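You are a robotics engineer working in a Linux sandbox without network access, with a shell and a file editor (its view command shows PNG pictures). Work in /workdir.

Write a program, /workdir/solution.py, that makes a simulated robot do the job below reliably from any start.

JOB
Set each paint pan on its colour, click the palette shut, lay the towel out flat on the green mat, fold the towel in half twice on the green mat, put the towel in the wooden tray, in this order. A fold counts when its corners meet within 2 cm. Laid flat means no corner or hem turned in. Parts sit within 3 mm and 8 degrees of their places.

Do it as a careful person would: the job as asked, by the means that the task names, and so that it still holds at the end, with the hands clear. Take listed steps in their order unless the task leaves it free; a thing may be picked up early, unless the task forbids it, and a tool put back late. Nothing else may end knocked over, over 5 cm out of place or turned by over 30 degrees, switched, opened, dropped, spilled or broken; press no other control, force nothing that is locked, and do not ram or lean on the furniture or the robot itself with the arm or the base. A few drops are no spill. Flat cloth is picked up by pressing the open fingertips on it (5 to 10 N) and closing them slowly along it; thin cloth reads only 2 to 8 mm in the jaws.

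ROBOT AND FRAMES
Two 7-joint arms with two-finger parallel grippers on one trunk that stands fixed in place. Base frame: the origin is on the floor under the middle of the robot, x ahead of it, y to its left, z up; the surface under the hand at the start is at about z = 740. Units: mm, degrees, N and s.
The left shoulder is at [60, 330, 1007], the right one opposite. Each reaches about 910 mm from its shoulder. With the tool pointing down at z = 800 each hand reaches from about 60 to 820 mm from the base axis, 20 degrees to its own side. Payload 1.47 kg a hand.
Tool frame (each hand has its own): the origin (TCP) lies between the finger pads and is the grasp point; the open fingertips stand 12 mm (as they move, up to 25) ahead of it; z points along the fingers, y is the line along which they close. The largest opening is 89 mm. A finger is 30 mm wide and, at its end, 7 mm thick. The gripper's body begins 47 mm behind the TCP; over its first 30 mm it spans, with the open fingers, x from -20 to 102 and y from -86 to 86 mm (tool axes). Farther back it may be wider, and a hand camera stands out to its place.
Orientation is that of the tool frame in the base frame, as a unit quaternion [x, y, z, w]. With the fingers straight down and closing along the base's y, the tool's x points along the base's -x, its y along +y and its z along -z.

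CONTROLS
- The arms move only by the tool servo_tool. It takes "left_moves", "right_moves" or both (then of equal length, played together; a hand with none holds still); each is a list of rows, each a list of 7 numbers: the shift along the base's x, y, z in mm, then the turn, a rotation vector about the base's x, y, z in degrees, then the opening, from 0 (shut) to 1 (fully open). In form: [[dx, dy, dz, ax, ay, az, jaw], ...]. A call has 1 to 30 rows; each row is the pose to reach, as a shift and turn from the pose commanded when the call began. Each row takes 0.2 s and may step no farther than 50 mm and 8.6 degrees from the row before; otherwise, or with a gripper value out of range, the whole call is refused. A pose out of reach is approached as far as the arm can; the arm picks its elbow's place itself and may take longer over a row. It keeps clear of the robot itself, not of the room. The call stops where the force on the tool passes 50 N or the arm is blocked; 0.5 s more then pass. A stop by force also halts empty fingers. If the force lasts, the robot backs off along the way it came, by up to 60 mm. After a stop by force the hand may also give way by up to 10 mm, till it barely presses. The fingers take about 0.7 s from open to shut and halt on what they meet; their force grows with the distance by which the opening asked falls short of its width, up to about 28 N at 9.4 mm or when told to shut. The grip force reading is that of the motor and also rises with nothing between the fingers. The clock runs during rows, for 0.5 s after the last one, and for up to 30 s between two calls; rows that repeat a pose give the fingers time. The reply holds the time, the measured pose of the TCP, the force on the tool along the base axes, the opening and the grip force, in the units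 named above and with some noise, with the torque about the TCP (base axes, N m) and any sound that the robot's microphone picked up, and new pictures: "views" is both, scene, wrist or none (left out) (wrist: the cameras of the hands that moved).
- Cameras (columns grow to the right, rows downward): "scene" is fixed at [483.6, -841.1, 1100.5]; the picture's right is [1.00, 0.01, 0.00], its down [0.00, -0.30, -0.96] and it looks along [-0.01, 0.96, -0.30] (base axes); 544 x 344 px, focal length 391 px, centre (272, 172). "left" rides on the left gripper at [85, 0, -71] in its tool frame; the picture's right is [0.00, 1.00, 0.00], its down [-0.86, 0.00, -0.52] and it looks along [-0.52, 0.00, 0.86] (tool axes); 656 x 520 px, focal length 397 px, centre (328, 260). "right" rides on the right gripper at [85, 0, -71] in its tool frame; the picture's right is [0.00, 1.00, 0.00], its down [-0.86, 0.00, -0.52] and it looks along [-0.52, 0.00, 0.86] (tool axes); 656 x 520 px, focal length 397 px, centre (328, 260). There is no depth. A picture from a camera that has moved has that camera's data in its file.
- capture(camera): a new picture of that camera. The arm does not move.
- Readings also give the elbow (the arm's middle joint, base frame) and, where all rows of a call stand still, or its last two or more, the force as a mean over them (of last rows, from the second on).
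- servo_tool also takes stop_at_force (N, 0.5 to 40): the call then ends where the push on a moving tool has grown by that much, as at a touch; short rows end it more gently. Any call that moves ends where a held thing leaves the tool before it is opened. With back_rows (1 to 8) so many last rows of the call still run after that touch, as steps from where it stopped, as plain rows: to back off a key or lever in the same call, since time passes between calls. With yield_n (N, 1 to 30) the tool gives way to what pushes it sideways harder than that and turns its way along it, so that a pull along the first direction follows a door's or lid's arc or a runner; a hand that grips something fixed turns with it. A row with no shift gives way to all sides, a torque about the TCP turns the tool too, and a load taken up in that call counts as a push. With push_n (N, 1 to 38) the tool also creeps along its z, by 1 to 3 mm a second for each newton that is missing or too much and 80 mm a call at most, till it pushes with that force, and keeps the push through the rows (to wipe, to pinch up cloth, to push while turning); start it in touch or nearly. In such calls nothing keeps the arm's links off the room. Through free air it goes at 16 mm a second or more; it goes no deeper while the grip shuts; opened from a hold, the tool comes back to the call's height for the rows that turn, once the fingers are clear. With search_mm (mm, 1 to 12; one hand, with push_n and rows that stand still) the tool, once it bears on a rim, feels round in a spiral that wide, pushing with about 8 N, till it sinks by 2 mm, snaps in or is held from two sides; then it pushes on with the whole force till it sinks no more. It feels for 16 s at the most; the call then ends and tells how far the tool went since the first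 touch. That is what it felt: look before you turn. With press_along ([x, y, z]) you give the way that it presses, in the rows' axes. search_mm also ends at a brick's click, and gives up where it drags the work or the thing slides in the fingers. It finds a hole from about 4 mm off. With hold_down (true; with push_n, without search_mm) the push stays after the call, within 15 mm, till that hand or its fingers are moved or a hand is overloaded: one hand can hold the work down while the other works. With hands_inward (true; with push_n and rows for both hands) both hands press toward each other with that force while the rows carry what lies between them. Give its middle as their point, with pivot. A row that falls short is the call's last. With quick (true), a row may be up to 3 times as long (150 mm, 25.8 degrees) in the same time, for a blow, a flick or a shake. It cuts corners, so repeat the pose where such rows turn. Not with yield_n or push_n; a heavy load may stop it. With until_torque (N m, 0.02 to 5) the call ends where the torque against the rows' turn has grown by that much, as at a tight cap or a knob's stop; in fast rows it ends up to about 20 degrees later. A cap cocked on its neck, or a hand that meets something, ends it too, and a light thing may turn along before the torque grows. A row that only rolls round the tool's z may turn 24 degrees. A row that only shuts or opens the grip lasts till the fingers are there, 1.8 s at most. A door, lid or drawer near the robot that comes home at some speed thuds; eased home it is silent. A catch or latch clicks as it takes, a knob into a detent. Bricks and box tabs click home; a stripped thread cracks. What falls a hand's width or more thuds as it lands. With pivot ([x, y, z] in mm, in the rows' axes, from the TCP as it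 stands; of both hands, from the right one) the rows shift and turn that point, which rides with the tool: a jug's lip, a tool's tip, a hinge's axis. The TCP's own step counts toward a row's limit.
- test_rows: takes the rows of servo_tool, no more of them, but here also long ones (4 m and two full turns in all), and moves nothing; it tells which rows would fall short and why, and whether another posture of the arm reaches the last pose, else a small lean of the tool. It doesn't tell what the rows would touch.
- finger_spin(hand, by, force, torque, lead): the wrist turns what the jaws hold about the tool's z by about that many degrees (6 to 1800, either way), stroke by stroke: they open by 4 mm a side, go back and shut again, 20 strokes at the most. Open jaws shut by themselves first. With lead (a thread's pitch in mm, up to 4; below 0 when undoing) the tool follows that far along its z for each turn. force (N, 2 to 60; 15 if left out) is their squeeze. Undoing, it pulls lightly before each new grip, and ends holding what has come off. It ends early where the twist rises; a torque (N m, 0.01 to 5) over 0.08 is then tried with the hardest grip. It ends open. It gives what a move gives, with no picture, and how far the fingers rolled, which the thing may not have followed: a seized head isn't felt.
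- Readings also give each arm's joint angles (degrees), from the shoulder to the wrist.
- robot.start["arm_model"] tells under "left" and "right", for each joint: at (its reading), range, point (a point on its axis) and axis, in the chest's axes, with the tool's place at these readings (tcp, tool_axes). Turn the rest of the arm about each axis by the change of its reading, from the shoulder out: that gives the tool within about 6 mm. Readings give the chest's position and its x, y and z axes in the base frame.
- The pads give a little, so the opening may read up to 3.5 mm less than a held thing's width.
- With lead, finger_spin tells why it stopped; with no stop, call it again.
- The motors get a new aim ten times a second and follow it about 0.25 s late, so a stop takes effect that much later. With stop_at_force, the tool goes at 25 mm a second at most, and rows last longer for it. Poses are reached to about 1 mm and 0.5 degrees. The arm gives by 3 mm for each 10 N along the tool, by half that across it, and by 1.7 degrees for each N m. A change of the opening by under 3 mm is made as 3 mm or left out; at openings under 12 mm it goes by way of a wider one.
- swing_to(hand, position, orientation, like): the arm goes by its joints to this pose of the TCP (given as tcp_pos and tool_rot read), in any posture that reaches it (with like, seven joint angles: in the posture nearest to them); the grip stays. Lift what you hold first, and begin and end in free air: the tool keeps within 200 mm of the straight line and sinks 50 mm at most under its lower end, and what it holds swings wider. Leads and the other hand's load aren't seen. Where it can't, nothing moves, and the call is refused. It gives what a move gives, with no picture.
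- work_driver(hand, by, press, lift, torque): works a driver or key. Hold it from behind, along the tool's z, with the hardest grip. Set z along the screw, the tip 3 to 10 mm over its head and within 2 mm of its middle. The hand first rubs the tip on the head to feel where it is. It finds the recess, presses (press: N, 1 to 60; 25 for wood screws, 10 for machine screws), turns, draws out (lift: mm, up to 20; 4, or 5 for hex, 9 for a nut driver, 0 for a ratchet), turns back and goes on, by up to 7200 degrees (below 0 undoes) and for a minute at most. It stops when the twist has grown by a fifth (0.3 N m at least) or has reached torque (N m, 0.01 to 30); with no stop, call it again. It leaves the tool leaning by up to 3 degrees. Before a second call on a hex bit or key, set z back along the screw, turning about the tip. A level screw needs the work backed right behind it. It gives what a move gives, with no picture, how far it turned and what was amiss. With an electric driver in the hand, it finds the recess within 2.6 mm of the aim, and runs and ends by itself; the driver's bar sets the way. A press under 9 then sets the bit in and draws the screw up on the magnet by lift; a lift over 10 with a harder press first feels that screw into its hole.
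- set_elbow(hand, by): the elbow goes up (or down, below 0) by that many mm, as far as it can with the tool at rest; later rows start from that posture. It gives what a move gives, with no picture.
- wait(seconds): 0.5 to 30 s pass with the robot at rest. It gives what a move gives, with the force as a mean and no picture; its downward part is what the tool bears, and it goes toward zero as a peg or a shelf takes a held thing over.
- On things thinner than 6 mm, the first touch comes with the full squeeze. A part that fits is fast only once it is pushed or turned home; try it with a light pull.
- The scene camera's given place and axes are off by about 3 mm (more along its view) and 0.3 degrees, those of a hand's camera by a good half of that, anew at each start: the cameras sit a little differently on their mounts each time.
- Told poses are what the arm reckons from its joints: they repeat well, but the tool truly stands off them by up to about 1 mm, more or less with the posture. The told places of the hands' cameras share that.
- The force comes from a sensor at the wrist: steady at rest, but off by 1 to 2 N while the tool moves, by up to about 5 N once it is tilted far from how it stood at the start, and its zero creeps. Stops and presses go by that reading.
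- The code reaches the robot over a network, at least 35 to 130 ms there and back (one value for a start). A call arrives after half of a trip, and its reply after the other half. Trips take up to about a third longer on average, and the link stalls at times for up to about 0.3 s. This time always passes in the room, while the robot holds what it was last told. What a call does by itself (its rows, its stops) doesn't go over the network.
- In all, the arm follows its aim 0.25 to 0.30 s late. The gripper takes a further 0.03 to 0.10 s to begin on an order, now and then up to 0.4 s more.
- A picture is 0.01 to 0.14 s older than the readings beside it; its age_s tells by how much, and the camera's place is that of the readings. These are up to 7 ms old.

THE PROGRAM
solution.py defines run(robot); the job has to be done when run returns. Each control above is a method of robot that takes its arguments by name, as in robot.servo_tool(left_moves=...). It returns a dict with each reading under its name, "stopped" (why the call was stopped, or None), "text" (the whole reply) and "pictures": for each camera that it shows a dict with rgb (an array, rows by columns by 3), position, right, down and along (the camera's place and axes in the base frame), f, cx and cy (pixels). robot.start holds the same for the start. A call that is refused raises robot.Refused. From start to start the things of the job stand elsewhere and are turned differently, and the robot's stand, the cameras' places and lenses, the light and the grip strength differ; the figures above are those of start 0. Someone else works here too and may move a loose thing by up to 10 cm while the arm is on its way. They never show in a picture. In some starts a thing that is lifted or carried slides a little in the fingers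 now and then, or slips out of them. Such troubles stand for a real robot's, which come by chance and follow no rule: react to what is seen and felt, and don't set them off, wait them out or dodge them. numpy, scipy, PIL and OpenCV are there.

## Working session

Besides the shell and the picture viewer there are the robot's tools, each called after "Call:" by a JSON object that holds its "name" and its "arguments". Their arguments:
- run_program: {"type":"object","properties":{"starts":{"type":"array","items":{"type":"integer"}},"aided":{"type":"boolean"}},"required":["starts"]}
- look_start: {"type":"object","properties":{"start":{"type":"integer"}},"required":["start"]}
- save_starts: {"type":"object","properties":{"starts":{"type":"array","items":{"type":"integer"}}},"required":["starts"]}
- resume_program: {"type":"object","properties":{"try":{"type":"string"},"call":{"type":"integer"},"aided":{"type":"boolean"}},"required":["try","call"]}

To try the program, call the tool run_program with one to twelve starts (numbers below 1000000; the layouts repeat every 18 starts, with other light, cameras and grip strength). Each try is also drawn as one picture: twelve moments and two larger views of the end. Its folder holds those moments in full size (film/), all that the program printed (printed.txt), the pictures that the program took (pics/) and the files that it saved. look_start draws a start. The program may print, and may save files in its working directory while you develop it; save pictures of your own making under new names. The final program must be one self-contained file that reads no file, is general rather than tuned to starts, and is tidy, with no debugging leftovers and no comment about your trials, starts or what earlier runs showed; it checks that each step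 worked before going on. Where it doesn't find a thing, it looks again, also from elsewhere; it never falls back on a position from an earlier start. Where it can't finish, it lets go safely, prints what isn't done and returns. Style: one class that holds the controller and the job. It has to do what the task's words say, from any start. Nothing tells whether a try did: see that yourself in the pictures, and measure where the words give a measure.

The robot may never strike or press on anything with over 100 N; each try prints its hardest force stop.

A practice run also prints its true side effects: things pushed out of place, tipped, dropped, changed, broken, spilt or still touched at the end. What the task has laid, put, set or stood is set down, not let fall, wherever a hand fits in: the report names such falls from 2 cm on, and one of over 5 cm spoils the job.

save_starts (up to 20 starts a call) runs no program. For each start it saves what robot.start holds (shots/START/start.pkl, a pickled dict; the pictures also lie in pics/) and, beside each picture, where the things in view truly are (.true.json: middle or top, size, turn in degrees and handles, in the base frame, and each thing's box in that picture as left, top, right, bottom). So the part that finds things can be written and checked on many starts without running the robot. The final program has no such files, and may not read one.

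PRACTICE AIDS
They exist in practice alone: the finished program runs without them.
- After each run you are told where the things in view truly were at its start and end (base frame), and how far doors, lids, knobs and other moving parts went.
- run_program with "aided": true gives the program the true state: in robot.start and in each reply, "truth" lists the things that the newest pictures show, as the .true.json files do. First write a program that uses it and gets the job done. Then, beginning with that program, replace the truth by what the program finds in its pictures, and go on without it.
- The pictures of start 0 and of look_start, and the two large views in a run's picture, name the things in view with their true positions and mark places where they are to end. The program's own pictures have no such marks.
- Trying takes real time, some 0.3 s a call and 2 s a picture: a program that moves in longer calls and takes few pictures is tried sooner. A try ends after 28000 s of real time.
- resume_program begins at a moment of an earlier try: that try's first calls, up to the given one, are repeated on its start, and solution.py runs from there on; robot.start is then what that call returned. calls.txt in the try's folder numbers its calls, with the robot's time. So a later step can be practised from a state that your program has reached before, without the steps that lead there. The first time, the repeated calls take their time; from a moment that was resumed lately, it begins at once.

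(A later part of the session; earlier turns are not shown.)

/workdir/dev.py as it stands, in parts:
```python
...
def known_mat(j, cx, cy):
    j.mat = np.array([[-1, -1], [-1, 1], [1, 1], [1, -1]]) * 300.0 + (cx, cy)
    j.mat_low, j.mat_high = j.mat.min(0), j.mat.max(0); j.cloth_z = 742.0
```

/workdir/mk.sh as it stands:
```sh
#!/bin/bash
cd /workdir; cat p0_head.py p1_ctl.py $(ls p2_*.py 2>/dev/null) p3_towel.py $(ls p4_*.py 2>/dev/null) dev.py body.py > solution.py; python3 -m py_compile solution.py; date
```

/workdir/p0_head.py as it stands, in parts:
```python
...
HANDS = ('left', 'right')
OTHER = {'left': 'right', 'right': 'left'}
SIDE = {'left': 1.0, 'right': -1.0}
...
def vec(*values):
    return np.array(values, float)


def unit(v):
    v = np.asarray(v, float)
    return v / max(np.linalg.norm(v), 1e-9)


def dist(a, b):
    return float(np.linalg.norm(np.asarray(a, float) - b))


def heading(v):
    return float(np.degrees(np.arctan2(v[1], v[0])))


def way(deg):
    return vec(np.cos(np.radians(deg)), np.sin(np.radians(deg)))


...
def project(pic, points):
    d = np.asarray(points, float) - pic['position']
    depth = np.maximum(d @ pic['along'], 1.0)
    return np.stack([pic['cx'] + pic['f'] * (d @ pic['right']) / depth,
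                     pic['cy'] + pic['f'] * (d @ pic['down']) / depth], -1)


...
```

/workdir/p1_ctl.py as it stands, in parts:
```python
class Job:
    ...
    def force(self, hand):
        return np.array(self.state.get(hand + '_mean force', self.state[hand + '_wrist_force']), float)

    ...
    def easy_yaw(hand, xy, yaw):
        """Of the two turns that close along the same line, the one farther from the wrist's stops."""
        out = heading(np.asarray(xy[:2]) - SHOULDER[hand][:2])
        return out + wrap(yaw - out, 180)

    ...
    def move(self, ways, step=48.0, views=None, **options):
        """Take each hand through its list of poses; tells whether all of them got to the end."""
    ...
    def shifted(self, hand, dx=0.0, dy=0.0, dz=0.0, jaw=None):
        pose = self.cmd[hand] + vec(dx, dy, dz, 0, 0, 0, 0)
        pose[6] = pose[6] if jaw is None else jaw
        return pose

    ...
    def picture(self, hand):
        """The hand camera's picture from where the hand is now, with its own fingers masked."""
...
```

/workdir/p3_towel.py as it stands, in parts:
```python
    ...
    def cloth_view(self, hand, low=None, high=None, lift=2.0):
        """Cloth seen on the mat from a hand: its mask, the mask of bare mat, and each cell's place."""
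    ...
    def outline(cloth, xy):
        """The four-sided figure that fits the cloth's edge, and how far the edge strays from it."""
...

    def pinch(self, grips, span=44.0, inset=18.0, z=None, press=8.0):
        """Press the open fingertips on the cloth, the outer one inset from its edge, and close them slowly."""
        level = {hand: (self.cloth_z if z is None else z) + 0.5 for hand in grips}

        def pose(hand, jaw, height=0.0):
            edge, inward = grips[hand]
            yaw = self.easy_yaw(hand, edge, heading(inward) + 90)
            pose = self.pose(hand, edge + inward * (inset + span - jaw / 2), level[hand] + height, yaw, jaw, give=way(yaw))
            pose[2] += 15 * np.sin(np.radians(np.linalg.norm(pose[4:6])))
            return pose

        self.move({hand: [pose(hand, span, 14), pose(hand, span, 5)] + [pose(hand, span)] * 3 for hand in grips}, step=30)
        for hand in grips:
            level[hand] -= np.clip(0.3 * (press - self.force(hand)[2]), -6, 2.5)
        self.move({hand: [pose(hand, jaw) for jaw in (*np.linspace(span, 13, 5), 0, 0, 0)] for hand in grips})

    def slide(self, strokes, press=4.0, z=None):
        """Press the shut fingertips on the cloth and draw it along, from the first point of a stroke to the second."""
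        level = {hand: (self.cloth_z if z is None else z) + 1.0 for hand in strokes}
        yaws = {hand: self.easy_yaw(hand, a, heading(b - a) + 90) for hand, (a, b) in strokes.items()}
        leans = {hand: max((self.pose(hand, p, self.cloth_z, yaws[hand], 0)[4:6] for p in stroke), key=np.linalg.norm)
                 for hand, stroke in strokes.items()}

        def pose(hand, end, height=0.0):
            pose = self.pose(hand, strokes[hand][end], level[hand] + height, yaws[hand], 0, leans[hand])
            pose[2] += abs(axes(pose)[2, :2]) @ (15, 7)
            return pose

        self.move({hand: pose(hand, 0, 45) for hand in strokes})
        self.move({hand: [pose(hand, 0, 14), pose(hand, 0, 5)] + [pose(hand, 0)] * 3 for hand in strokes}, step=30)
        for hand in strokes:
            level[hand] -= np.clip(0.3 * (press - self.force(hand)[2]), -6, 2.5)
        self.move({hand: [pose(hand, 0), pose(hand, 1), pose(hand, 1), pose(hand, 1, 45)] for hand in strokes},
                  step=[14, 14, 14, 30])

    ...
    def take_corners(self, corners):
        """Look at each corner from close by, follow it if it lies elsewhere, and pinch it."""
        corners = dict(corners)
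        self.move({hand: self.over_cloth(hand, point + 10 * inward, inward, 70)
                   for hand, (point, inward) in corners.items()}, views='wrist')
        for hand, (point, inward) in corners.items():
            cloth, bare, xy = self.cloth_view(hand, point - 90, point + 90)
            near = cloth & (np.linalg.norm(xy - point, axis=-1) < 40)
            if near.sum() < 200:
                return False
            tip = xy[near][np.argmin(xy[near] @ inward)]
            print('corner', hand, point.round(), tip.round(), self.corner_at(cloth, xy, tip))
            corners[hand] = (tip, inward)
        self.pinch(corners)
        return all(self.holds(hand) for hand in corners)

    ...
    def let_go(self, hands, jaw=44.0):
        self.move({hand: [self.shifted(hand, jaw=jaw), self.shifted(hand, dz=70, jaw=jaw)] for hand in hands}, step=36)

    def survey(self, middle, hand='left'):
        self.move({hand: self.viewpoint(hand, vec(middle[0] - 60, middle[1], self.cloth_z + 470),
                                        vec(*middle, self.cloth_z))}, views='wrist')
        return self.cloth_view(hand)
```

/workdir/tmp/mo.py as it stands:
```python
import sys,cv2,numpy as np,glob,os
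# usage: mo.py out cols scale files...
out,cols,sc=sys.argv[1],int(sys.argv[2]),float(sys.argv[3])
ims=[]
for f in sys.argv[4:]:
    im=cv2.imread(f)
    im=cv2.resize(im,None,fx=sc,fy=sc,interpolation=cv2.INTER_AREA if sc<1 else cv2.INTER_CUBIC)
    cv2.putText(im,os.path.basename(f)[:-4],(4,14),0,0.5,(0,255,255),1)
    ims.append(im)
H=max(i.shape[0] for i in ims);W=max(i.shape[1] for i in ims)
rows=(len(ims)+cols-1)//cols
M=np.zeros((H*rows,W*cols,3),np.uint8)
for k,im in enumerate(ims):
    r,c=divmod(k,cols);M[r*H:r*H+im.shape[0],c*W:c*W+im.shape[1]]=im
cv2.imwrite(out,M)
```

Call:
{"name": "resume_program", "arguments": {"try": "013_start0", "call": 47, "aided": true}}

```text
start 0: the program ran to its end; ended at 138 s after 16 calls; force stops 0; side effects: none; picture: runs/014_start0/film.png
truly, at the start (base frame, mm): pocket palette middle [465.0, -110.0, 745.0], turned -90.0 degrees; paint pan middle [521.0, -86.0, 747.0], turned -2.0 degrees; paint pan middle [461.0, -230.0, 747.0], turned 122.0 degrees; paint pan middle [640.0, -126.0, 747.0], turned -105.0 degrees; paint pan middle [531.0, -196.0, 747.0], turned -78.0 degrees; paint pan middle [614.0, -45.0, 747.0], turned 100.0 degrees; paint pan middle [585.0, -139.0, 747.0], turned -96.0 degrees; paint pan middle [679.0, -187.0, 747.0], turned -143.0 degrees; palette lid middle [585.0, -259.0, 750.0], turned -178.0 degrees; towel middle [754.0, -119.0, 758.0], its own corners [[761.0, -69.0, 754.0], [821.0, -216.0, 741.0], [757.0, -147.0, 772.0], [662.0, -9.0, 741.0]], 26% lying open; green mat top [490.0, 305.0, 742.0], turned 90.0 degrees; cloth tray top [318.0, -150.0, 745.0], turned -90.0 degrees; wooden tray middle [318.0, -150.0, 752.0], turned -90.0 degrees
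truly, at the end (base frame, mm): pocket palette middle [465.0, -110.0, 745.0], turned -90.0 degrees; paint pan middle [521.0, -86.0, 747.0], turned -2.0 degrees; paint pan middle [461.0, -230.0, 747.0], turned 122.0 degrees; paint pan middle [640.0, -126.0, 747.0], turned -105.0 degrees; paint pan middle [531.0, -196.0, 747.0], turned -78.0 degrees; paint pan middle [613.0, -43.0, 747.0], turned 99.0 degrees; paint pan middle [585.0, -139.0, 747.0], turned -96.0 degrees; paint pan middle [679.0, -187.0, 747.0], turned -143.0 degrees; palette lid middle [585.0, -259.0, 750.0], turned -178.0 degrees; towel middle [533.0, 245.0, 743.0], its own corners [[681.0, 50.0, 747.0], [657.0, 431.0, 743.0], [394.0, 438.0, 743.0], [394.0, 53.0, 752.0]], 99% lying open; green mat top [490.0, 305.0, 742.0], turned 90.0 degrees; cloth tray top [318.0, -150.0, 745.0], turned -90.0 degrees; wooden tray middle [318.0, -150.0, 752.0], turned -90.0 degrees
[1 servo t=110.3 +2.9 real 3] l 435.8 93.7 794.5 -44.9 0.2 0.2 69.2 F[0.0, 0.2, 0.0] g0.1
    TOWEL [[711, 84, 747], [677, 466, 743], [409, 464, 743], [425, 83, 750]] 0.99 752.0
[2 servo t=111.2 +0.9 real 1] l 439.3 97.9 812 -44.8 -0.1 0 0 F[0.1, 0.0, 0.7] g20.2
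[3 servo t=113.0 +1.8 real 3] l 439.9 97.2 767.7 -44.8 -0.1 0 0 F[-0.9, -0.2, 4.0] g20.5
[4 servo t=115.3 +2.3 real 4] l 407.2 65.7 811.8 -44.8 -0.1 0 0 F[0.2, 0.0, 0.1] g20.1
[5 servo t=116.7 +1.4 real 3] l 435.7 94 794.5 -44.9 0.2 0.2 70 F[0.3, -0.1, 0.1] g0.0
    TOWEL [[681, 50, 747], [657, 431, 743], [394, 438, 743], [394, 53, 752]] 0.99 752.0
[6 servo t=119.7 +3.0 real 4] l 419.5 453.7 794.7 45.2 -0.4 0.1 70 F[0.0, 0.2, -0.1] g0.0
    TOWEL [[681, 50, 747], [657, 431, 743], [394, 438, 743], [394, 53, 752]] 0.99 752.0
[7 servo t=121.1 +1.4 real 1] l 423.4 449.7 811.6 45.2 -0.2 0.2 0 F[0.1, 0.2, 0.0] g21.3
[8 servo t=123.0 +1.9 real 2] l 423 450 766.5 45.2 -0.2 0.2 0 F[0.1, 0.0, 0.2] g21.2
[9 servo t=125.2 +2.2 real 3] l 391.6 481.9 810.2 45.2 -0.1 0.2 0 F[0.3, 0.1, 0.0] g20.8
[10 servo t=126.1 +0.9 real 2] l 419.5 453.6 794.8 45.4 -0.4 0.1 70.4 F[-0.6, 0.0, 0.6] g0.1
    TOWEL [[681, 50, 747], [657, 431, 743], [394, 438, 743], [394, 53, 752]] 0.99 752.0
[11 servo t=129.2 +3.1 real 4] l 674.5 459.3 794.8 -45 -0.2 0.1 70.4 F[0.2, -0.2, 0.3] g0.0
    TOWEL [[681, 50, 747], [657, 431, 743], [394, 438, 743], [394, 53, 752]] 0.99 752.0
[12 servo t=130.0 +0.8 real 1] l 671.5 455.7 811.7 -45 -0.1 0 0 F[0.2, -0.1, -0.1] g20.4
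[13 servo t=131.9 +1.9 real 3] l 670.8 456.1 766.5 -44.9 -0.2 0.1 0 F[-0.0, -0.2, 0.1] g19.8
[14 servo t=134.3 +2.4 real 2] l 702.8 488.7 810.9 -45 -0.2 0.2 0 F[0.3, 0.1, -0.1] g19.8
[15 servo t=135.1 +0.8 real 2] l 673.5 463.4 795.9 -44.6 0 0.1 70.4 F[-1.2, 1.2, 0.3] g0.1
    TOWEL [[681, 50, 747], [657, 431, 743], [394, 438, 743], [394, 53, 752]] 0.99 752.0
[16 servo t=137.9 +2.8 real 4] l 438.7 280.4 1108.5 0.2 28 0.2 88.8 F[-0.7, 0.1, -1.1] g0.1
    TOWEL [[681, 50, 747], [657, 431, 743], [394, 438, 743], [394, 53, 752]] 0.99 752.0
(array([[383.72750854,  44.93807983],
       [682.37963867,  51.99336243],
       [679.80212402, 445.80764771],
       [387.55450439, 442.10818481]]), np.float64(15.563301451214281))
```

```bash
cd /workdir; R=$(ls -dt runs/* | head -1); python3 tmp/mo.py tmp/b.png 2 1.3 $R/s_*.png;  python3 -c "
import cv2,numpy as np,glob
a=cv2.imread('tmp/b.png'); b=cv2.imread(sorted(glob.glob('$R/pics/*left.png'))[-1]); b=cv2.resize(b,None,fx=a.shape[0]/520,fy=a.shape[0]/520)
cv2.imwrite('tmp/a.png',np.hstack([a,b[:,150:-150]]))"
```

```text
(no output)
```

View /workdir/tmp/a.png

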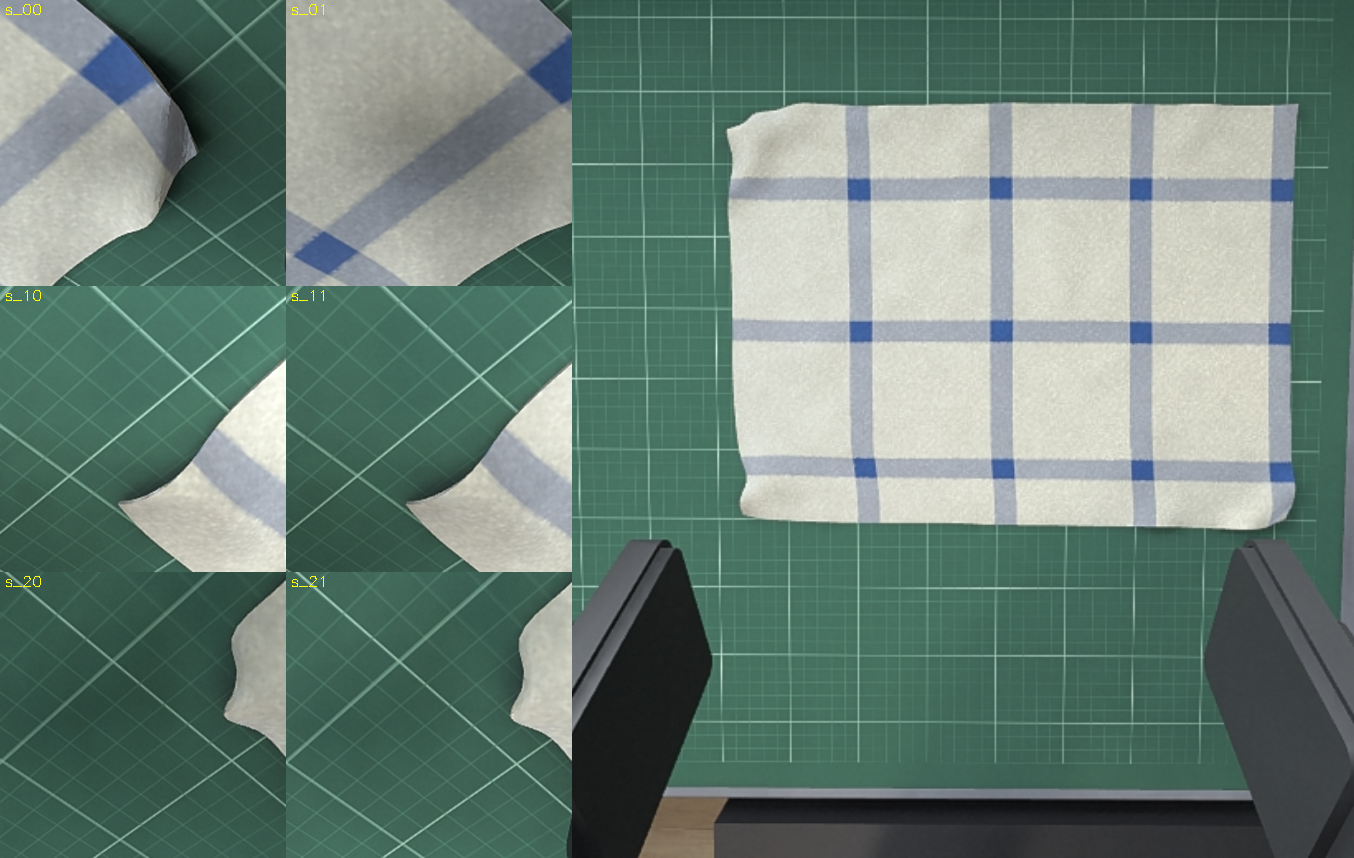

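```bash
cd /workdir && cat > body.py <<'E'
def snap(j, hand, tag, target, r=110):
    pic = j.picture(hand)
    u, v = project(pic, target).astype(int)
    im = cv2.copyMakeBorder(pic['rgb'][:, :, ::-1].copy(), 200, 200, 200, 200, 0)
    cv2.imwrite(f's_{tag}.png', im[v + 200 - r:v + 200 + r, u + 200 - r:u + 200 + r])
def run(robot):
    j = Job(robot)
    known_mat(j, 490, 305)
    mid = vec(533, 245)
    for k, P in enumerate([vec(390, 48), vec(667, 438)]):
        inw = unit(np.sign(mid - P))
        T = vec(*(P + 20 * inw), 745)
        yaw = j.easy_yaw('left', P, heading(inw) + 90)
        look = j.pose('left', P + 20 * inw - 25 * way(yaw), 770, yaw, 80)
        j.move({'left': look}, views='wrist'); snap(j, 'left', f'{k}0', T)
        for n, (inner, press) in enumerate([(62, 0), (62, -2.0)]):
            ps = lambda jaw, h=0: j.pose('left', P + inw * (inner - jaw / 2), 741.5 + press + h, yaw, jaw)
            j.move({'left': [ps(13, 20), ps(13, 6)] + [ps(13)] * 3}, step=30)
            j.move({'left': [ps(jaw) for jaw in np.linspace(13, 64, 8)] + [ps(64)] * 2})
            j.move({'left': [ps(64, 25), look]}, views='wrist'); snap(j, 'left', f'{k}{n + 1}', T)
        j.move({'left': j.shifted('left', dz=50)})
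    cloth, bare, xy = j.survey((540, 260))
    print(j.outline(cloth, xy))
E
./mk.sh
```

```text
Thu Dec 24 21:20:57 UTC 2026
```

Call:
{"name": "resume_program", "arguments": {"try": "014_start0", "call": 63, "aided": true}}

```text
start 0: the program ran to its end; ended at 173 s after 17 calls; force stops 0; side effects: none; picture: runs/015_start0/film.png
truly, at the start (base frame, mm): pocket palette middle [465.0, -110.0, 745.0], turned -90.0 degrees; paint pan middle [521.0, -86.0, 747.0], turned -2.0 degrees; paint pan middle [461.0, -230.0, 747.0], turned 122.0 degrees; paint pan middle [640.0, -126.0, 747.0], turned -105.0 degrees; paint pan middle [531.0, -196.0, 747.0], turned -78.0 degrees; paint pan middle [614.0, -45.0, 747.0], turned 100.0 degrees; paint pan middle [585.0, -139.0, 747.0], turned -96.0 degrees; paint pan middle [679.0, -187.0, 747.0], turned -143.0 degrees; palette lid middle [585.0, -259.0, 750.0], turned -178.0 degrees; towel middle [754.0, -119.0, 758.0], its own corners [[761.0, -69.0, 754.0], [821.0, -216.0, 741.0], [757.0, -147.0, 772.0], [662.0, -9.0, 741.0]], 26% lying open; green mat top [490.0, 305.0, 742.0], turned 90.0 degrees; cloth tray top [318.0, -150.0, 745.0], turned -90.0 degrees; wooden tray middle [318.0, -150.0, 752.0], turned -90.0 degrees
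truly, at the end (base frame, mm): pocket palette middle [465.0, -110.0, 745.0], turned -90.0 degrees; paint pan middle [521.0, -86.0, 747.0], turned -2.0 degrees; paint pan middle [461.0, -230.0, 747.0], turned 122.0 degrees; paint pan middle [640.0, -126.0, 747.0], turned -105.0 degrees; paint pan middle [531.0, -196.0, 747.0], turned -78.0 degrees; paint pan middle [613.0, -43.0, 747.0], turned 99.0 degrees; paint pan middle [585.0, -139.0, 747.0], turned -96.0 degrees; paint pan middle [679.0, -187.0, 747.0], turned -143.0 degrees; palette lid middle [585.0, -259.0, 750.0], turned -178.0 degrees; towel middle [542.0, 256.0, 743.0], its own corners [[682.0, 54.0, 747.0], [679.0, 438.0, 743.0], [408.0, 452.0, 743.0], [397.0, 70.0, 752.0]], 99% lying open; green mat top [490.0, 305.0, 742.0], turned 90.0 degrees; cloth tray top [318.0, -150.0, 745.0], turned -90.0 degrees; wooden tray middle [318.0, -150.0, 752.0], turned -90.0 degrees
[1 servo t=140.3 +2.4 real 4] l 386 79.9 785.2 -45.2 -0.3 -0.4 81.6 F[-0.1, 0.2, 0.1] g0.1
    TOWEL [[681, 50, 747], [657, 431, 743], [394, 438, 743], [394, 53, 752]] 0.99 752.0
[2 servo t=142.2 +1.9 real 3] l 430.6 87.4 768.5 -45 0 -0.3 12.8 F[-0.5, 0.4, 4.9] g0.0
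[3 servo t=144.8 +2.6 real 8] l 412.5 69.5 763.2 -44.9 0.4 -0.3 64.4 F[0.4, 1.2, 4.8] g0.9
[4 servo t=145.9 +1.1 real 4] l 386.7 79.8 785.4 -45 0.4 -0.3 80.4 F[0.2, 0.0, 0.2] g0.0
    TOWEL [[658, 24, 747], [640, 405, 743], [377, 416, 743], [371, 32, 752]] 1.0 752.0
[5 servo t=147.8 +1.9 real 4] l 430.8 86.8 768.3 -44.9 -0.1 -0.2 12.4 F[-2.2, 0.6, 8.7] g0.1
[6 servo t=150.4 +2.6 real 8] l 413.9 70.2 763 -44.8 0.4 0.1 64.4 F[0.7, 1.6, 6.4] g0.9
[7 servo t=152.0 +1.6 real 4] l 386.9 80.2 785.1 -45.2 -0.1 -0.3 80.4 F[0.2, -0.2, 0.1] g0.1
    TOWEL [[654, 19, 747], [638, 403, 743], [374, 413, 743], [368, 30, 752]] 0.99 752.0
[8 servo t=153.1 +1.1 real 1] l 386.8 80.4 835.5 -45.2 -0 -0.4 80.4 F[0.1, -0.2, 0.1] g0.0
[9 servo t=156.5 +3.4 real 5] l 635.5 440.6 785.1 -45 -0.1 -0.3 80.4 F[-0.4, -0.2, -0.3] g0.0
    TOWEL [[654, 19, 747], [638, 403, 743], [374, 413, 743], [368, 30, 752]] 0.99 752.0
[10 servo t=158.4 +1.9 real 3] l 629.2 396.9 769.1 -45.1 0.1 0.1 12.4 F[-0.7, -0.6, 3.6] g0.0
[11 servo t=161.1 +2.7 real 7] l 646.7 414.7 763.8 -45.2 0.2 -0.1 64 F[-1.0, -0.4, 3.8] g0.4
[12 servo t=162.9 +1.8 real 4] l 636 442.5 785.5 -45.1 0.1 0.1 80 F[0.0, -0.2, 0.1] g0.1
    TOWEL [[678, 49, 747], [673, 433, 743], [403, 446, 743], [393, 64, 752]] 0.98 752.0
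[13 servo t=164.8 +1.9 real 3] l 629.2 398.9 768.4 -45.1 0.3 -0.1 13.2 F[-1.0, -0.9, 6.9] g0.0
[14 servo t=167.4 +2.6 real 7] l 647.1 416.9 763.2 -45 0.2 -0.2 64.8 F[-1.2, -1.1, 6.7] g1.3
[15 servo t=169.0 +1.6 real 4] l 635.4 441.6 785.4 -45 0.1 -0.1 80.4 F[-0.1, 0.0, -0.1] g0.0
    TOWEL [[682, 54, 747], [679, 438, 743], [408, 452, 743], [397, 70, 752]] 0.99 752.0
[16 servo t=170.1 +1.1 real 1] l 635.5 442 835.7 -45 0.2 -0.2 80.4 F[0.6, -0.3, -0.2] g0.1
[17 servo t=172.5 +2.4 real 3] l 439 259.5 1109.3 0 28.5 0 86.4 F[-0.6, -0.2, -1.1] g0.0
    TOWEL [[682, 54, 747], [679, 438, 743], [408, 452, 743], [397, 70, 752]] 0.99 752.0
(array([[386.38818359,  61.31652832],
       [681.82659912,  55.31842041],
       [696.53912354, 452.55499268],
       [402.76928711, 454.46252441]]), np.float64(12.806612182290062))
```

```bash
cd /workdir; R=$(ls -dt runs/* | head -1); python3 tmp/mo.py tmp/b.png 3 1.1 $R/s_*.png;  python3 -c "
import cv2,numpy as np,glob
a=cv2.imread('tmp/b.png'); b=cv2.imread(sorted(glob.glob('$R/pics/*left.png'))[-1])[:360]; b=cv2.resize(b,None,fx=a.shape[0]/360,fy=a.shape[0]/360)
cv2.imwrite('tmp/a.png',np.hstack([a,b[:,150:-150]]))"
```

```text
(no output)
```

View /workdir/tmp/a.png

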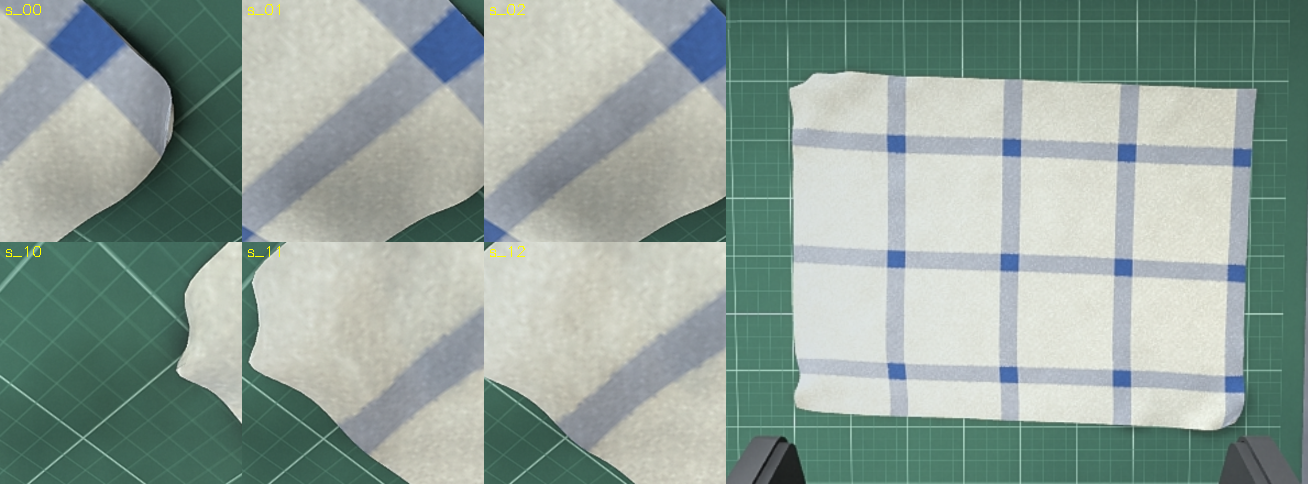

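```bash
cd /workdir && cat > body.py <<'E'
def run(robot):
    j = Job(robot)
    known_mat(j, 490, 305)
    mid = vec(542, 256)
    for hand, P, H in [('right', vec(388, 62), vec(560, 270)), ('left', vec(693, 450), vec(480, 190))]:
        o = OTHER[hand]
        inw = unit(np.sign(mid - P))
        yaw = j.easy_yaw(o, H, 0)
        j.move({o: [j.pose(o, H, 800, yaw, 0), j.pose(o, H, 755, yaw, 0), j.pose(o, H, 748, yaw, 0)] + [j.pose(o, H, 740.5, yaw, 0)] * 3})
        j.slide({hand: (P + 65 * inw, P - 10 * inw)}, press=5)
        j.move({o: j.shifted(o, dz=60)})
        j.move({'left': j.pose('left', (560, 400), 850), 'right': j.pose('right', (450, 0), 850)})
    j.move({'right': j.pose('right', (450, -200), 950)})
    cloth, bare, xy = j.survey((540, 260))
    print(j.outline(cloth, xy))
E
./mk.sh
```

```text
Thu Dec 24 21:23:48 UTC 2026
```

Call:
{"name": "resume_program", "arguments": {"try": "015_start0", "call": 80, "aided": true}}

```text
start 0: the program ran to its end; ended at 203 s after 14 calls; force stops 0; side effects: none; picture: runs/016_start0/film.png
truly, at the start (base frame, mm): pocket palette middle [465.0, -110.0, 745.0], turned -90.0 degrees; paint pan middle [521.0, -86.0, 747.0], turned -2.0 degrees; paint pan middle [461.0, -230.0, 747.0], turned 122.0 degrees; paint pan middle [640.0, -126.0, 747.0], turned -105.0 degrees; paint pan middle [531.0, -196.0, 747.0], turned -78.0 degrees; paint pan middle [614.0, -45.0, 747.0], turned 100.0 degrees; paint pan middle [585.0, -139.0, 747.0], turned -96.0 degrees; paint pan middle [679.0, -187.0, 747.0], turned -143.0 degrees; palette lid middle [585.0, -259.0, 750.0], turned -178.0 degrees; towel middle [754.0, -119.0, 758.0], its own corners [[761.0, -69.0, 754.0], [821.0, -216.0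, 741.0], [757.0, -147.0, 772.0], [662.0, -9.0, 741.0]], 26% lying open; green mat top [490.0, 305.0, 742.0], turned 90.0 degrees; cloth tray top [318.0, -150.0, 745.0], turned -90.0 degrees; wooden tray middle [318.0, -150.0, 752.0], turned -90.0 degrees
truly, at the end (base frame, mm): pocket palette middle [465.0, -110.0, 745.0], turned -90.0 degrees; paint pan middle [521.0, -86.0, 747.0], turned -2.0 degrees; paint pan middle [461.0, -230.0, 747.0], turned 122.0 degrees; paint pan middle [640.0, -126.0, 747.0], turned -105.0 degrees; paint pan middle [531.0, -196.0, 747.0], turned -78.0 degrees; paint pan middle [613.0, -43.0, 747.0], turned 99.0 degrees; paint pan middle [585.0, -139.0, 747.0], turned -96.0 degrees; paint pan middle [679.0, -187.0, 747.0], turned -143.0 degrees; palette lid middle [585.0, -259.0, 750.0], turned -178.0 degrees; towel middle [575.0, 290.0, 743.0], its own corners [[705.0, 95.0, 747.0], [718.0, 468.0, 743.0], [461.0, 483.0, 743.0], [418.0, 111.0, 752.0]], 93% lying open; green mat top [490.0, 305.0, 742.0], turned 90.0 degrees; cloth tray top [318.0, -150.0, 745.0], turned -90.0 degrees; wooden tray middle [318.0, -150.0, 752.0], turned -90.0 degrees
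[1 servo t=175.5 +3.0 real 5] l 560.5 270.7 767.4 0.1 0.2 -0.2 0 F[-1.2, -0.2, 6.1] g23.1
[2 servo t=178.6 +3.1 real 10] r 436.7 74.5 830.5 129.7 -0.1 0 0 F[0.1, -0.1, 0.1] g22.9 right hand out of reach, approached as far as the arm can: row 8 (row 8: the arm would meet the other arm; short by 37.0 mm and 5.0 degrees)
[3 servo t=179.4 +0.8 real 2] r 436.5 82.8 817.7 131.2 -0.1 0 0 F[0.0, -0.1, 0.2] g23.1 right hand out of reach, approached as far as the arm can: row 1 (row 1: the arm would meet the other arm; short by 15.0 mm and 1.0 degrees)
[4 servo t=180.3 +0.9 real 2] r 435.2 84.1 816 131.2 -0.1 0 0 F[0.0, 0.0, 0.0] g22.7 right hand out of reach, approached as far as the arm can: row 1 (row 1: the arm would meet the other arm; short by 10.0 mm and 1.0 degrees)
[5 servo t=181.4 +1.1 real 2] l 559.9 270.2 824.8 0 0.2 -0.2 0 F[-0.2, -0.9, 0.9] g23.0
[6 servo t=183.4 +2.0 real 2] l 560.3 399.7 873.8 0 0.2 -0.2 0 F[-0.1, 0.1, 0.1] g22.7 r 450.6 0 874.2 131.2 -0.1 0 0 F[0.0, 0.3, 0.1] g22.4
[7 servo t=188.4 +5.0 real 7] r 481.5 190.6 767.5 -0.1 0.1 -0.2 0 F[0.2, 0.2, 3.6] g22.9
[8 servo t=190.3 +1.9 real 7] l 647.1 404.4 811.3 -45.2 -0.4 -0.1 0 F[0.2, -0.2, 0.2] g22.8
[9 servo t=192.2 +1.9 real 8] l 647.3 403.9 767.6 -45 -0.2 -0.2 0 F[0.1, -0.4, 1.9] g22.8
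[10 servo t=194.8 +2.6 real 15] l 698.6 454.8 808.4 -45 -0.5 -0.3 0 F[-2.1, -2.4, -0.3] g22.5
[11 servo t=195.9 +1.1 real 6] r 481 189.8 825.1 -0.1 -0 -0.3 0 F[0.3, -0.2, 0.4] g22.5
[12 servo t=198.3 +2.4 real 4] l 559.6 401.1 874.3 -45 -0.1 -0.1 0 F[0.2, -0.3, -0.2] g23.2 r 450.5 0.9 874.1 -0 -0.1 -0.3 0 F[0.1, 0.1, 0.1] g22.5
[13 servo t=200.1 +1.8 real 3] r 450.4 -200 974 -0.1 -0 -0.2 0 F[0.3, 0.0, 0.3] g22.4
[14 servo t=202.9 +2.8 real 5] l 439.6 260.5 1108.7 -0.4 28.1 -0.3 88.8 F[-0.7, -0.1, -0.5] g0.1
    TOWEL [[705, 95, 747], [718, 468, 743], [461, 483, 743], [418, 111, 752]] 0.93 752.0
(array([[402.96505737, 100.00200653],
       [700.90338135,  97.26635742],
       [733.60797119, 481.        ],
       [456.6739502 , 481.        ]]), np.float64(14.238463584692061))
```

```bash
cd /workdir; R=$(ls -dt runs/* | head -1); python3 -c "
import cv2,numpy as np,glob
b=cv2.imread(sorted(glob.glob('$R/pics/*left.png'))[-1])[:360,100:-100]; b=cv2.resize(b,None,fx=1.6,fy=1.6,interpolation=cv2.INTER_CUBIC)
cv2.imwrite('tmp/a.png',b)"
```

```text
(no output)
```

View /workdir/tmp/a.png

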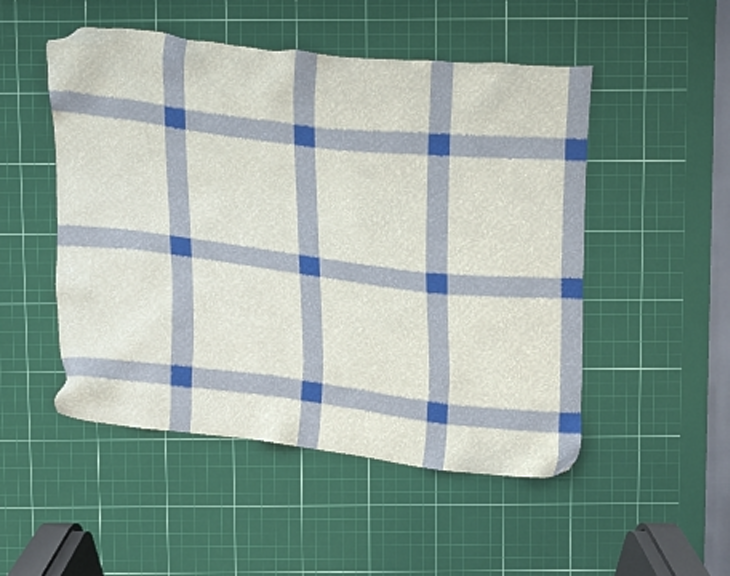

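```bash
cd /workdir && python3 - <<'E'
s=open('p3_towel.py').read()
a=s.index("    def pinch("); b=s.index("    def slide(")
s=s[:a]+'''    def pinch(self, grips, span=46.0, z=None, press=8.0):
        """Press the open fingertips on the cloth on both sides of a point and close them slowly along a direction."""
        level = {hand: (self.cloth_z if z is None else z) + 0.5 for hand in grips}

        def pose(hand, jaw, height=0.0):
            point, along = grips[hand]
            yaw = self.easy_yaw(hand, point, heading(along) + 90)
            pose = self.pose(hand, point, level[hand] + height, yaw, jaw, give=way(yaw))
            pose[2] += 15 * np.sin(np.radians(np.linalg.norm(pose[4:6])))
            return pose

        self.move({hand: pose(hand, span, 50) for hand in grips})
        self.move({hand: [pose(hand, span, 14), pose(hand, span, 5)] + [pose(hand, span)] * 3 for hand in grips}, step=30)
        for hand in grips:
            level[hand] -= np.clip(0.3 * (press - self.force(hand)[2]), -6, 2.5)
        self.move({hand: [pose(hand, jaw) for jaw in (*np.linspace(span, 13, 5), 0, 0, 0)] for hand in grips})

'''+s[b:]
s=s.replace("corners[hand] = (tip, inward)","corners[hand] = (tip + 42 * inward, inward)")
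open('p3_towel.py','w').write(s)
E
cat >> dev.py <<'E'
def gaps(j):
    T = j.T[:, :2]
    print('   GAPS', [round(dist(T[a], T[b])) for a, b in ((0, 3), (1, 2), (0, 1), (2, 3), (0, 2), (1, 3))])
E
cat > body.py <<'E'
def run(robot):
    j = Job(robot)
    known_mat(j, 490, 305)
    q, _ = j.outline(*j.cloth_view('left')[::2]); print(q)
    R, L = (q[0] + q[1]) / 2, (q[2] + q[3]) / 2
    u = unit(L - R); n = vec(u[1], -u[0])
    G = {'right': R + 16 * u, 'left': L - 16 * u}
    j.pinch({h: (G[h], n) for h in HANDS})
    P = lambda dx, h: {k: j.pose(k, G[k] + n * dx + SIDE[k] * 1.5 * u, 742 + h) for k in HANDS}
    def go(path, **kw):
        ps = [P(*p) for p in path]
        j.move({h: [p[h] for p in ps] for h in HANDS}, **kw)
    go([(0, 100), (40, 170), (40, 170), (40, 170)], step=30, views='scene')
    go([(-40, 100), (-110, 35), (-150, 5)], step=25)
    j.let_go(HANDS, 30)
    j.move({'right': j.pose('right', (450, -200), 950)})
    cloth, bare, xy = j.survey((440, 250)); gaps(j)
    q, st = j.outline(cloth, xy); print(q, st)
    c = q.mean(0); u = unit(q[2] + q[3] - q[0] - q[1])
    j.pinch({'left': (c, u)}, span=56, z=744)
    P = lambda dy, h: j.pose('left', c + u * dy, 742 + h)
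    j.move({'left': [P(0, 100), P(50, 215), P(50, 215), P(50, 215)]}, step=30, views='scene')
    j.move({'left': [P(-30, 145), P(-140, 40), P(-180, 8)]}, step=25)
    j.let_go(['left'], 34)
    cloth, bare, xy = j.survey((440, 200)); gaps(j)
E
./mk.sh
```

```text
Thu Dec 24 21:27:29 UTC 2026
```

Call:
{"name": "resume_program", "arguments": {"try": "014_start0", "call": 63, "aided": true}}

```text
start 0: the program ran to its end; ended at 184 s after 15 calls; force stops 0; side effects: none; picture: runs/017_start0/film.png
truly, at the start (base frame, mm): pocket palette middle [465.0, -110.0, 745.0], turned -90.0 degrees; paint pan middle [521.0, -86.0, 747.0], turned -2.0 degrees; paint pan middle [461.0, -230.0, 747.0], turned 122.0 degrees; paint pan middle [640.0, -126.0, 747.0], turned -105.0 degrees; paint pan middle [531.0, -196.0, 747.0], turned -78.0 degrees; paint pan middle [614.0, -45.0, 747.0], turned 100.0 degrees; paint pan middle [585.0, -139.0, 747.0], turned -96.0 degrees; paint pan middle [679.0, -187.0, 747.0], turned -143.0 degrees; palette lid middle [585.0, -259.0, 750.0], turned -178.0 degrees; towel middle [754.0, -119.0, 758.0], its own corners [[761.0, -69.0, 754.0], [821.0, -216.0, 741.0], [757.0, -147.0, 772.0], [662.0, -9.0, 741.0]], 26% lying open; green mat top [490.0, 305.0, 742.0], turned 90.0 degrees; cloth tray top [318.0, -150.0, 745.0], turned -90.0 degrees; wooden tray middle [318.0, -150.0, 752.0], turned -90.0 degrees
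truly, at the end (base frame, mm): pocket palette middle [465.0, -110.0, 745.0], turned -90.0 degrees; paint pan middle [521.0, -86.0, 747.0], turned -2.0 degrees; paint pan middle [461.0, -230.0, 747.0], turned 122.0 degrees; paint pan middle [640.0, -126.0, 747.0], turned -105.0 degrees; paint pan middle [531.0, -196.0, 747.0], turned -78.0 degrees; paint pan middle [613.0, -43.0, 747.0], turned 99.0 degrees; paint pan middle [585.0, -139.0, 747.0], turned -96.0 degrees; paint pan middle [679.0, -187.0, 747.0], turned -143.0 degrees; palette lid middle [585.0, -259.0, 750.0], turned -178.0 degrees; towel middle [436.0, 174.0, 751.0], its own corners [[509.0, 245.0, 743.0], [502.0, 247.0, 743.0], [397.0, 315.0, 743.0], [406.0, 220.0, 745.0]], 27% lying open; green mat top [490.0, 305.0, 742.0], turned 90.0 degrees; cloth tray top [318.0, -150.0, 745.0], turned -90.0 degrees; wooden tray middle [318.0, -150.0, 752.0], turned -90.0 degrees
[[383.73294067  45.13511658]
 [681.68505859  51.97256851]
 [679.77398682 445.42114258]
 [387.63781738 442.24642944]]
[1 servo t=141.8 +3.9 real 7] l 534.5 427.9 816.9 89.8 -0.1 0.1 45.6 F[0.0, 0.0, 0.0] g0.1 r 533.1 63.9 816.5 89.7 -0.1 -0.2 46 F[-0.2, 0.0, 0.1] g0.1
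[2 servo t=144.4 +2.6 real 7] l 534.1 428 766.9 89.8 0 0.2 45.6 F[0.1, 0.1, 1.4] g0.4 r 533.2 64.3 767 89.7 -0 -0.2 46 F[0.5, 0.0, 2.0] g0.1
[3 servo t=152.4 +8.0 real 30] l 534.6 428.7 768.2 90 0.3 0.3 2.8 F[-1.8, -0.3, 7.4] g7.7 r 533.1 64.5 768.3 89.8 0.3 0.3 2.8 F[-0.9, 0.6, 4.5] g4.7
[4 servo t=155.7 +3.3 real 22] l 573.5 429.1 936.2 89.8 0.2 0.2 2.8 F[0.1, -0.1, -0.1] g7.3 r 573.2 63.3 936.4 89.8 0.2 0.2 2.8 F[-0.1, 0.1, 0.1] g4.2
    TOWEL [[595, 53, 781], [570, 431, 795], [574, 439, 783], [555, 56, 788]] 0.1 925.0
[5 servo t=158.7 +3.0 real 20] l 383.4 430.1 771.2 89.8 0.3 0.2 2.8 F[0.4, -0.1, 0.3] g7.9 r 383.2 63.5 771.3 89.7 0.1 0.1 2.8 F[-0.1, 0.0, 0.5] g4.1
[6 servo t=160.5 +1.8 real 5] l 384 429.6 841 89.8 0.3 0.3 29.6 F[0.1, 0.0, 0.0] g0.0 r 383.1 63.9 841.7 89.7 0.2 0.1 30 F[-0.1, 0.0, 0.2] g0.0
[7 servo t=162.5 +2.0 real 2] r 450.1 -199.8 975.5 89.8 0.2 0.3 30 F[0.1, 0.1, -0.2] g0.0
[8 servo t=165.6 +3.1 real 4] l 338.7 250 1109.2 -0.1 28.4 -0 88.8 F[-0.3, -0.3, -0.9] g0.1
    TOWEL [[513, 52, 762], [508, 434, 744], [512, 440, 743], [507, 51, 743]] 0.51 762.0
   GAPS [6, 7, 382, 389, 388, 383]
[[370.00891113  50.50643921]
 [519.60107422  44.35888672]
 [522.33197021 445.79855347]
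 [369.99841309 447.67901611]] 11.847904068978634
[9 servo t=167.9 +2.3 real 4] l 445 247 816 -0.1 0.2 -0 56.4 F[-0.2, -0.3, 0.0] g0.1
[10 servo t=169.7 +1.8 real 5] l 445.4 247.1 766.1 -0.1 0.1 -0 56.4 F[0.3, 0.1, 0.4] g0.5
[11 servo t=173.5 +3.8 real 22] l 446.6 246.8 768.5 -0.2 0.5 -0.1 2 F[0.4, 0.0, 5.0] g28.5
[12 servo t=176.3 +2.8 real 24] l 445.9 297.4 981.4 -0.1 0.3 -0.1 2 F[-0.3, 0.2, 0.1] g27.7
    TOWEL [[491, 278, 772], [497, 300, 779], [437, 351, 744], [419, 232, 743]] 0.1 973.0
[13 servo t=180.0 +3.7 real 22] l 444.7 66.8 774.2 -0.2 0.3 -0 2 F[0.2, 0.1, 0.6] g28.1
[14 servo t=181.7 +1.7 real 5] l 445.1 66.8 844.3 -0.2 0.5 -0.1 34 F[0.0, -0.6, 0.0] g0.0
[15 servo t=183.7 +2.0 real 3] l 339.1 200 1108.6 -0.4 28.5 -0.2 88.8 F[-0.4, -0.1, -0.8] g0.1
    TOWEL [[509, 245, 743], [502, 247, 743], [397, 315, 743], [406, 220, 745]] 0.27 782.0
   GAPS [106, 125, 7, 95, 132, 100]
```

```bash
cd /workdir; R=$(ls -dt runs/* | head -1); python3 tmp/mo.py tmp/a.png 2 0.9 $(ls $R/pics/*.png | tail -4)
```

```text
(no output)
```

View /workdir/tmp/a.png

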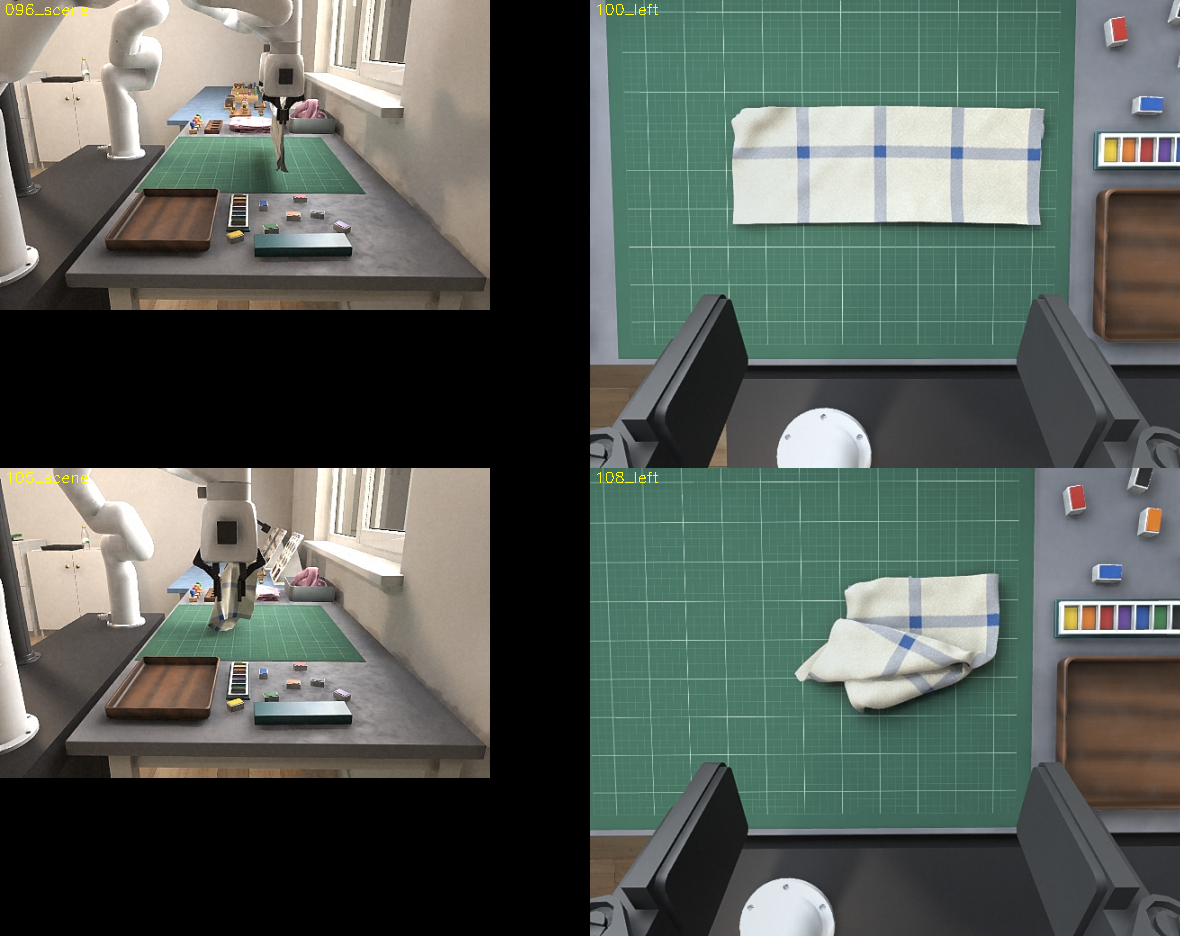

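```bash
cd /workdir && cat > body.py <<'E'
def run(robot):
    j = Job(robot)
    j.move({'left': j.pose('left', (480, 450), 900, 0, 46), 'right': j.pose('right', (400, 0), 900, 180, 46)})
    for name, c, n, sep, lean in [('x120', vec(440, 330), 0, 120, 15), ('x120', vec(440, 330), 0, 120, 25), ('d120', vec(440, 320), 45, 120, 10), ('d120', vec(440, 320), 45, 120, 20),
                                  ('y120', vec(450, 220), 90, 120, 0), ('y120', vec(450, 220), 90, 120, 10), ('y120', vec(450, 220), 90, 120, 20), ('y170', vec(450, 220), 90, 170, 0),
                                  ('x270', vec(470, 330), 0, 270, 0), ('x270', vec(470, 330), 0, 270, 15), ('x370', vec(450, 300), 0, 370, 10)]:
        print('==', name, lean)
        n_ = way(n); u = way(n + 90)
        P = lambda s, h, extra=0: {k: j.pose(k, c + SIDE[k] * n_ * (sep / 2 + extra) + u * s, 742 + h, n if k == 'left' else n - 180, 46, -SIDE[k] * n_ * lean, give=n_) for k in HANDS}
        j.move({'left': j.pose('left', (520, 480), 900, n, 46), 'right': j.pose('right', (380, 0), 900, -90, 46)})
        for s, h, e in [(0, 30, 70), (0, 30, 0), (0, 215, 0), (-170, 40, 0)]:
            if not j.move(P(s, h, e)): break
        print('   elbows', j.state['left_elbow'], j.state['right_elbow'])
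E
./mk.sh
```

```text
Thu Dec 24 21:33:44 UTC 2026
```

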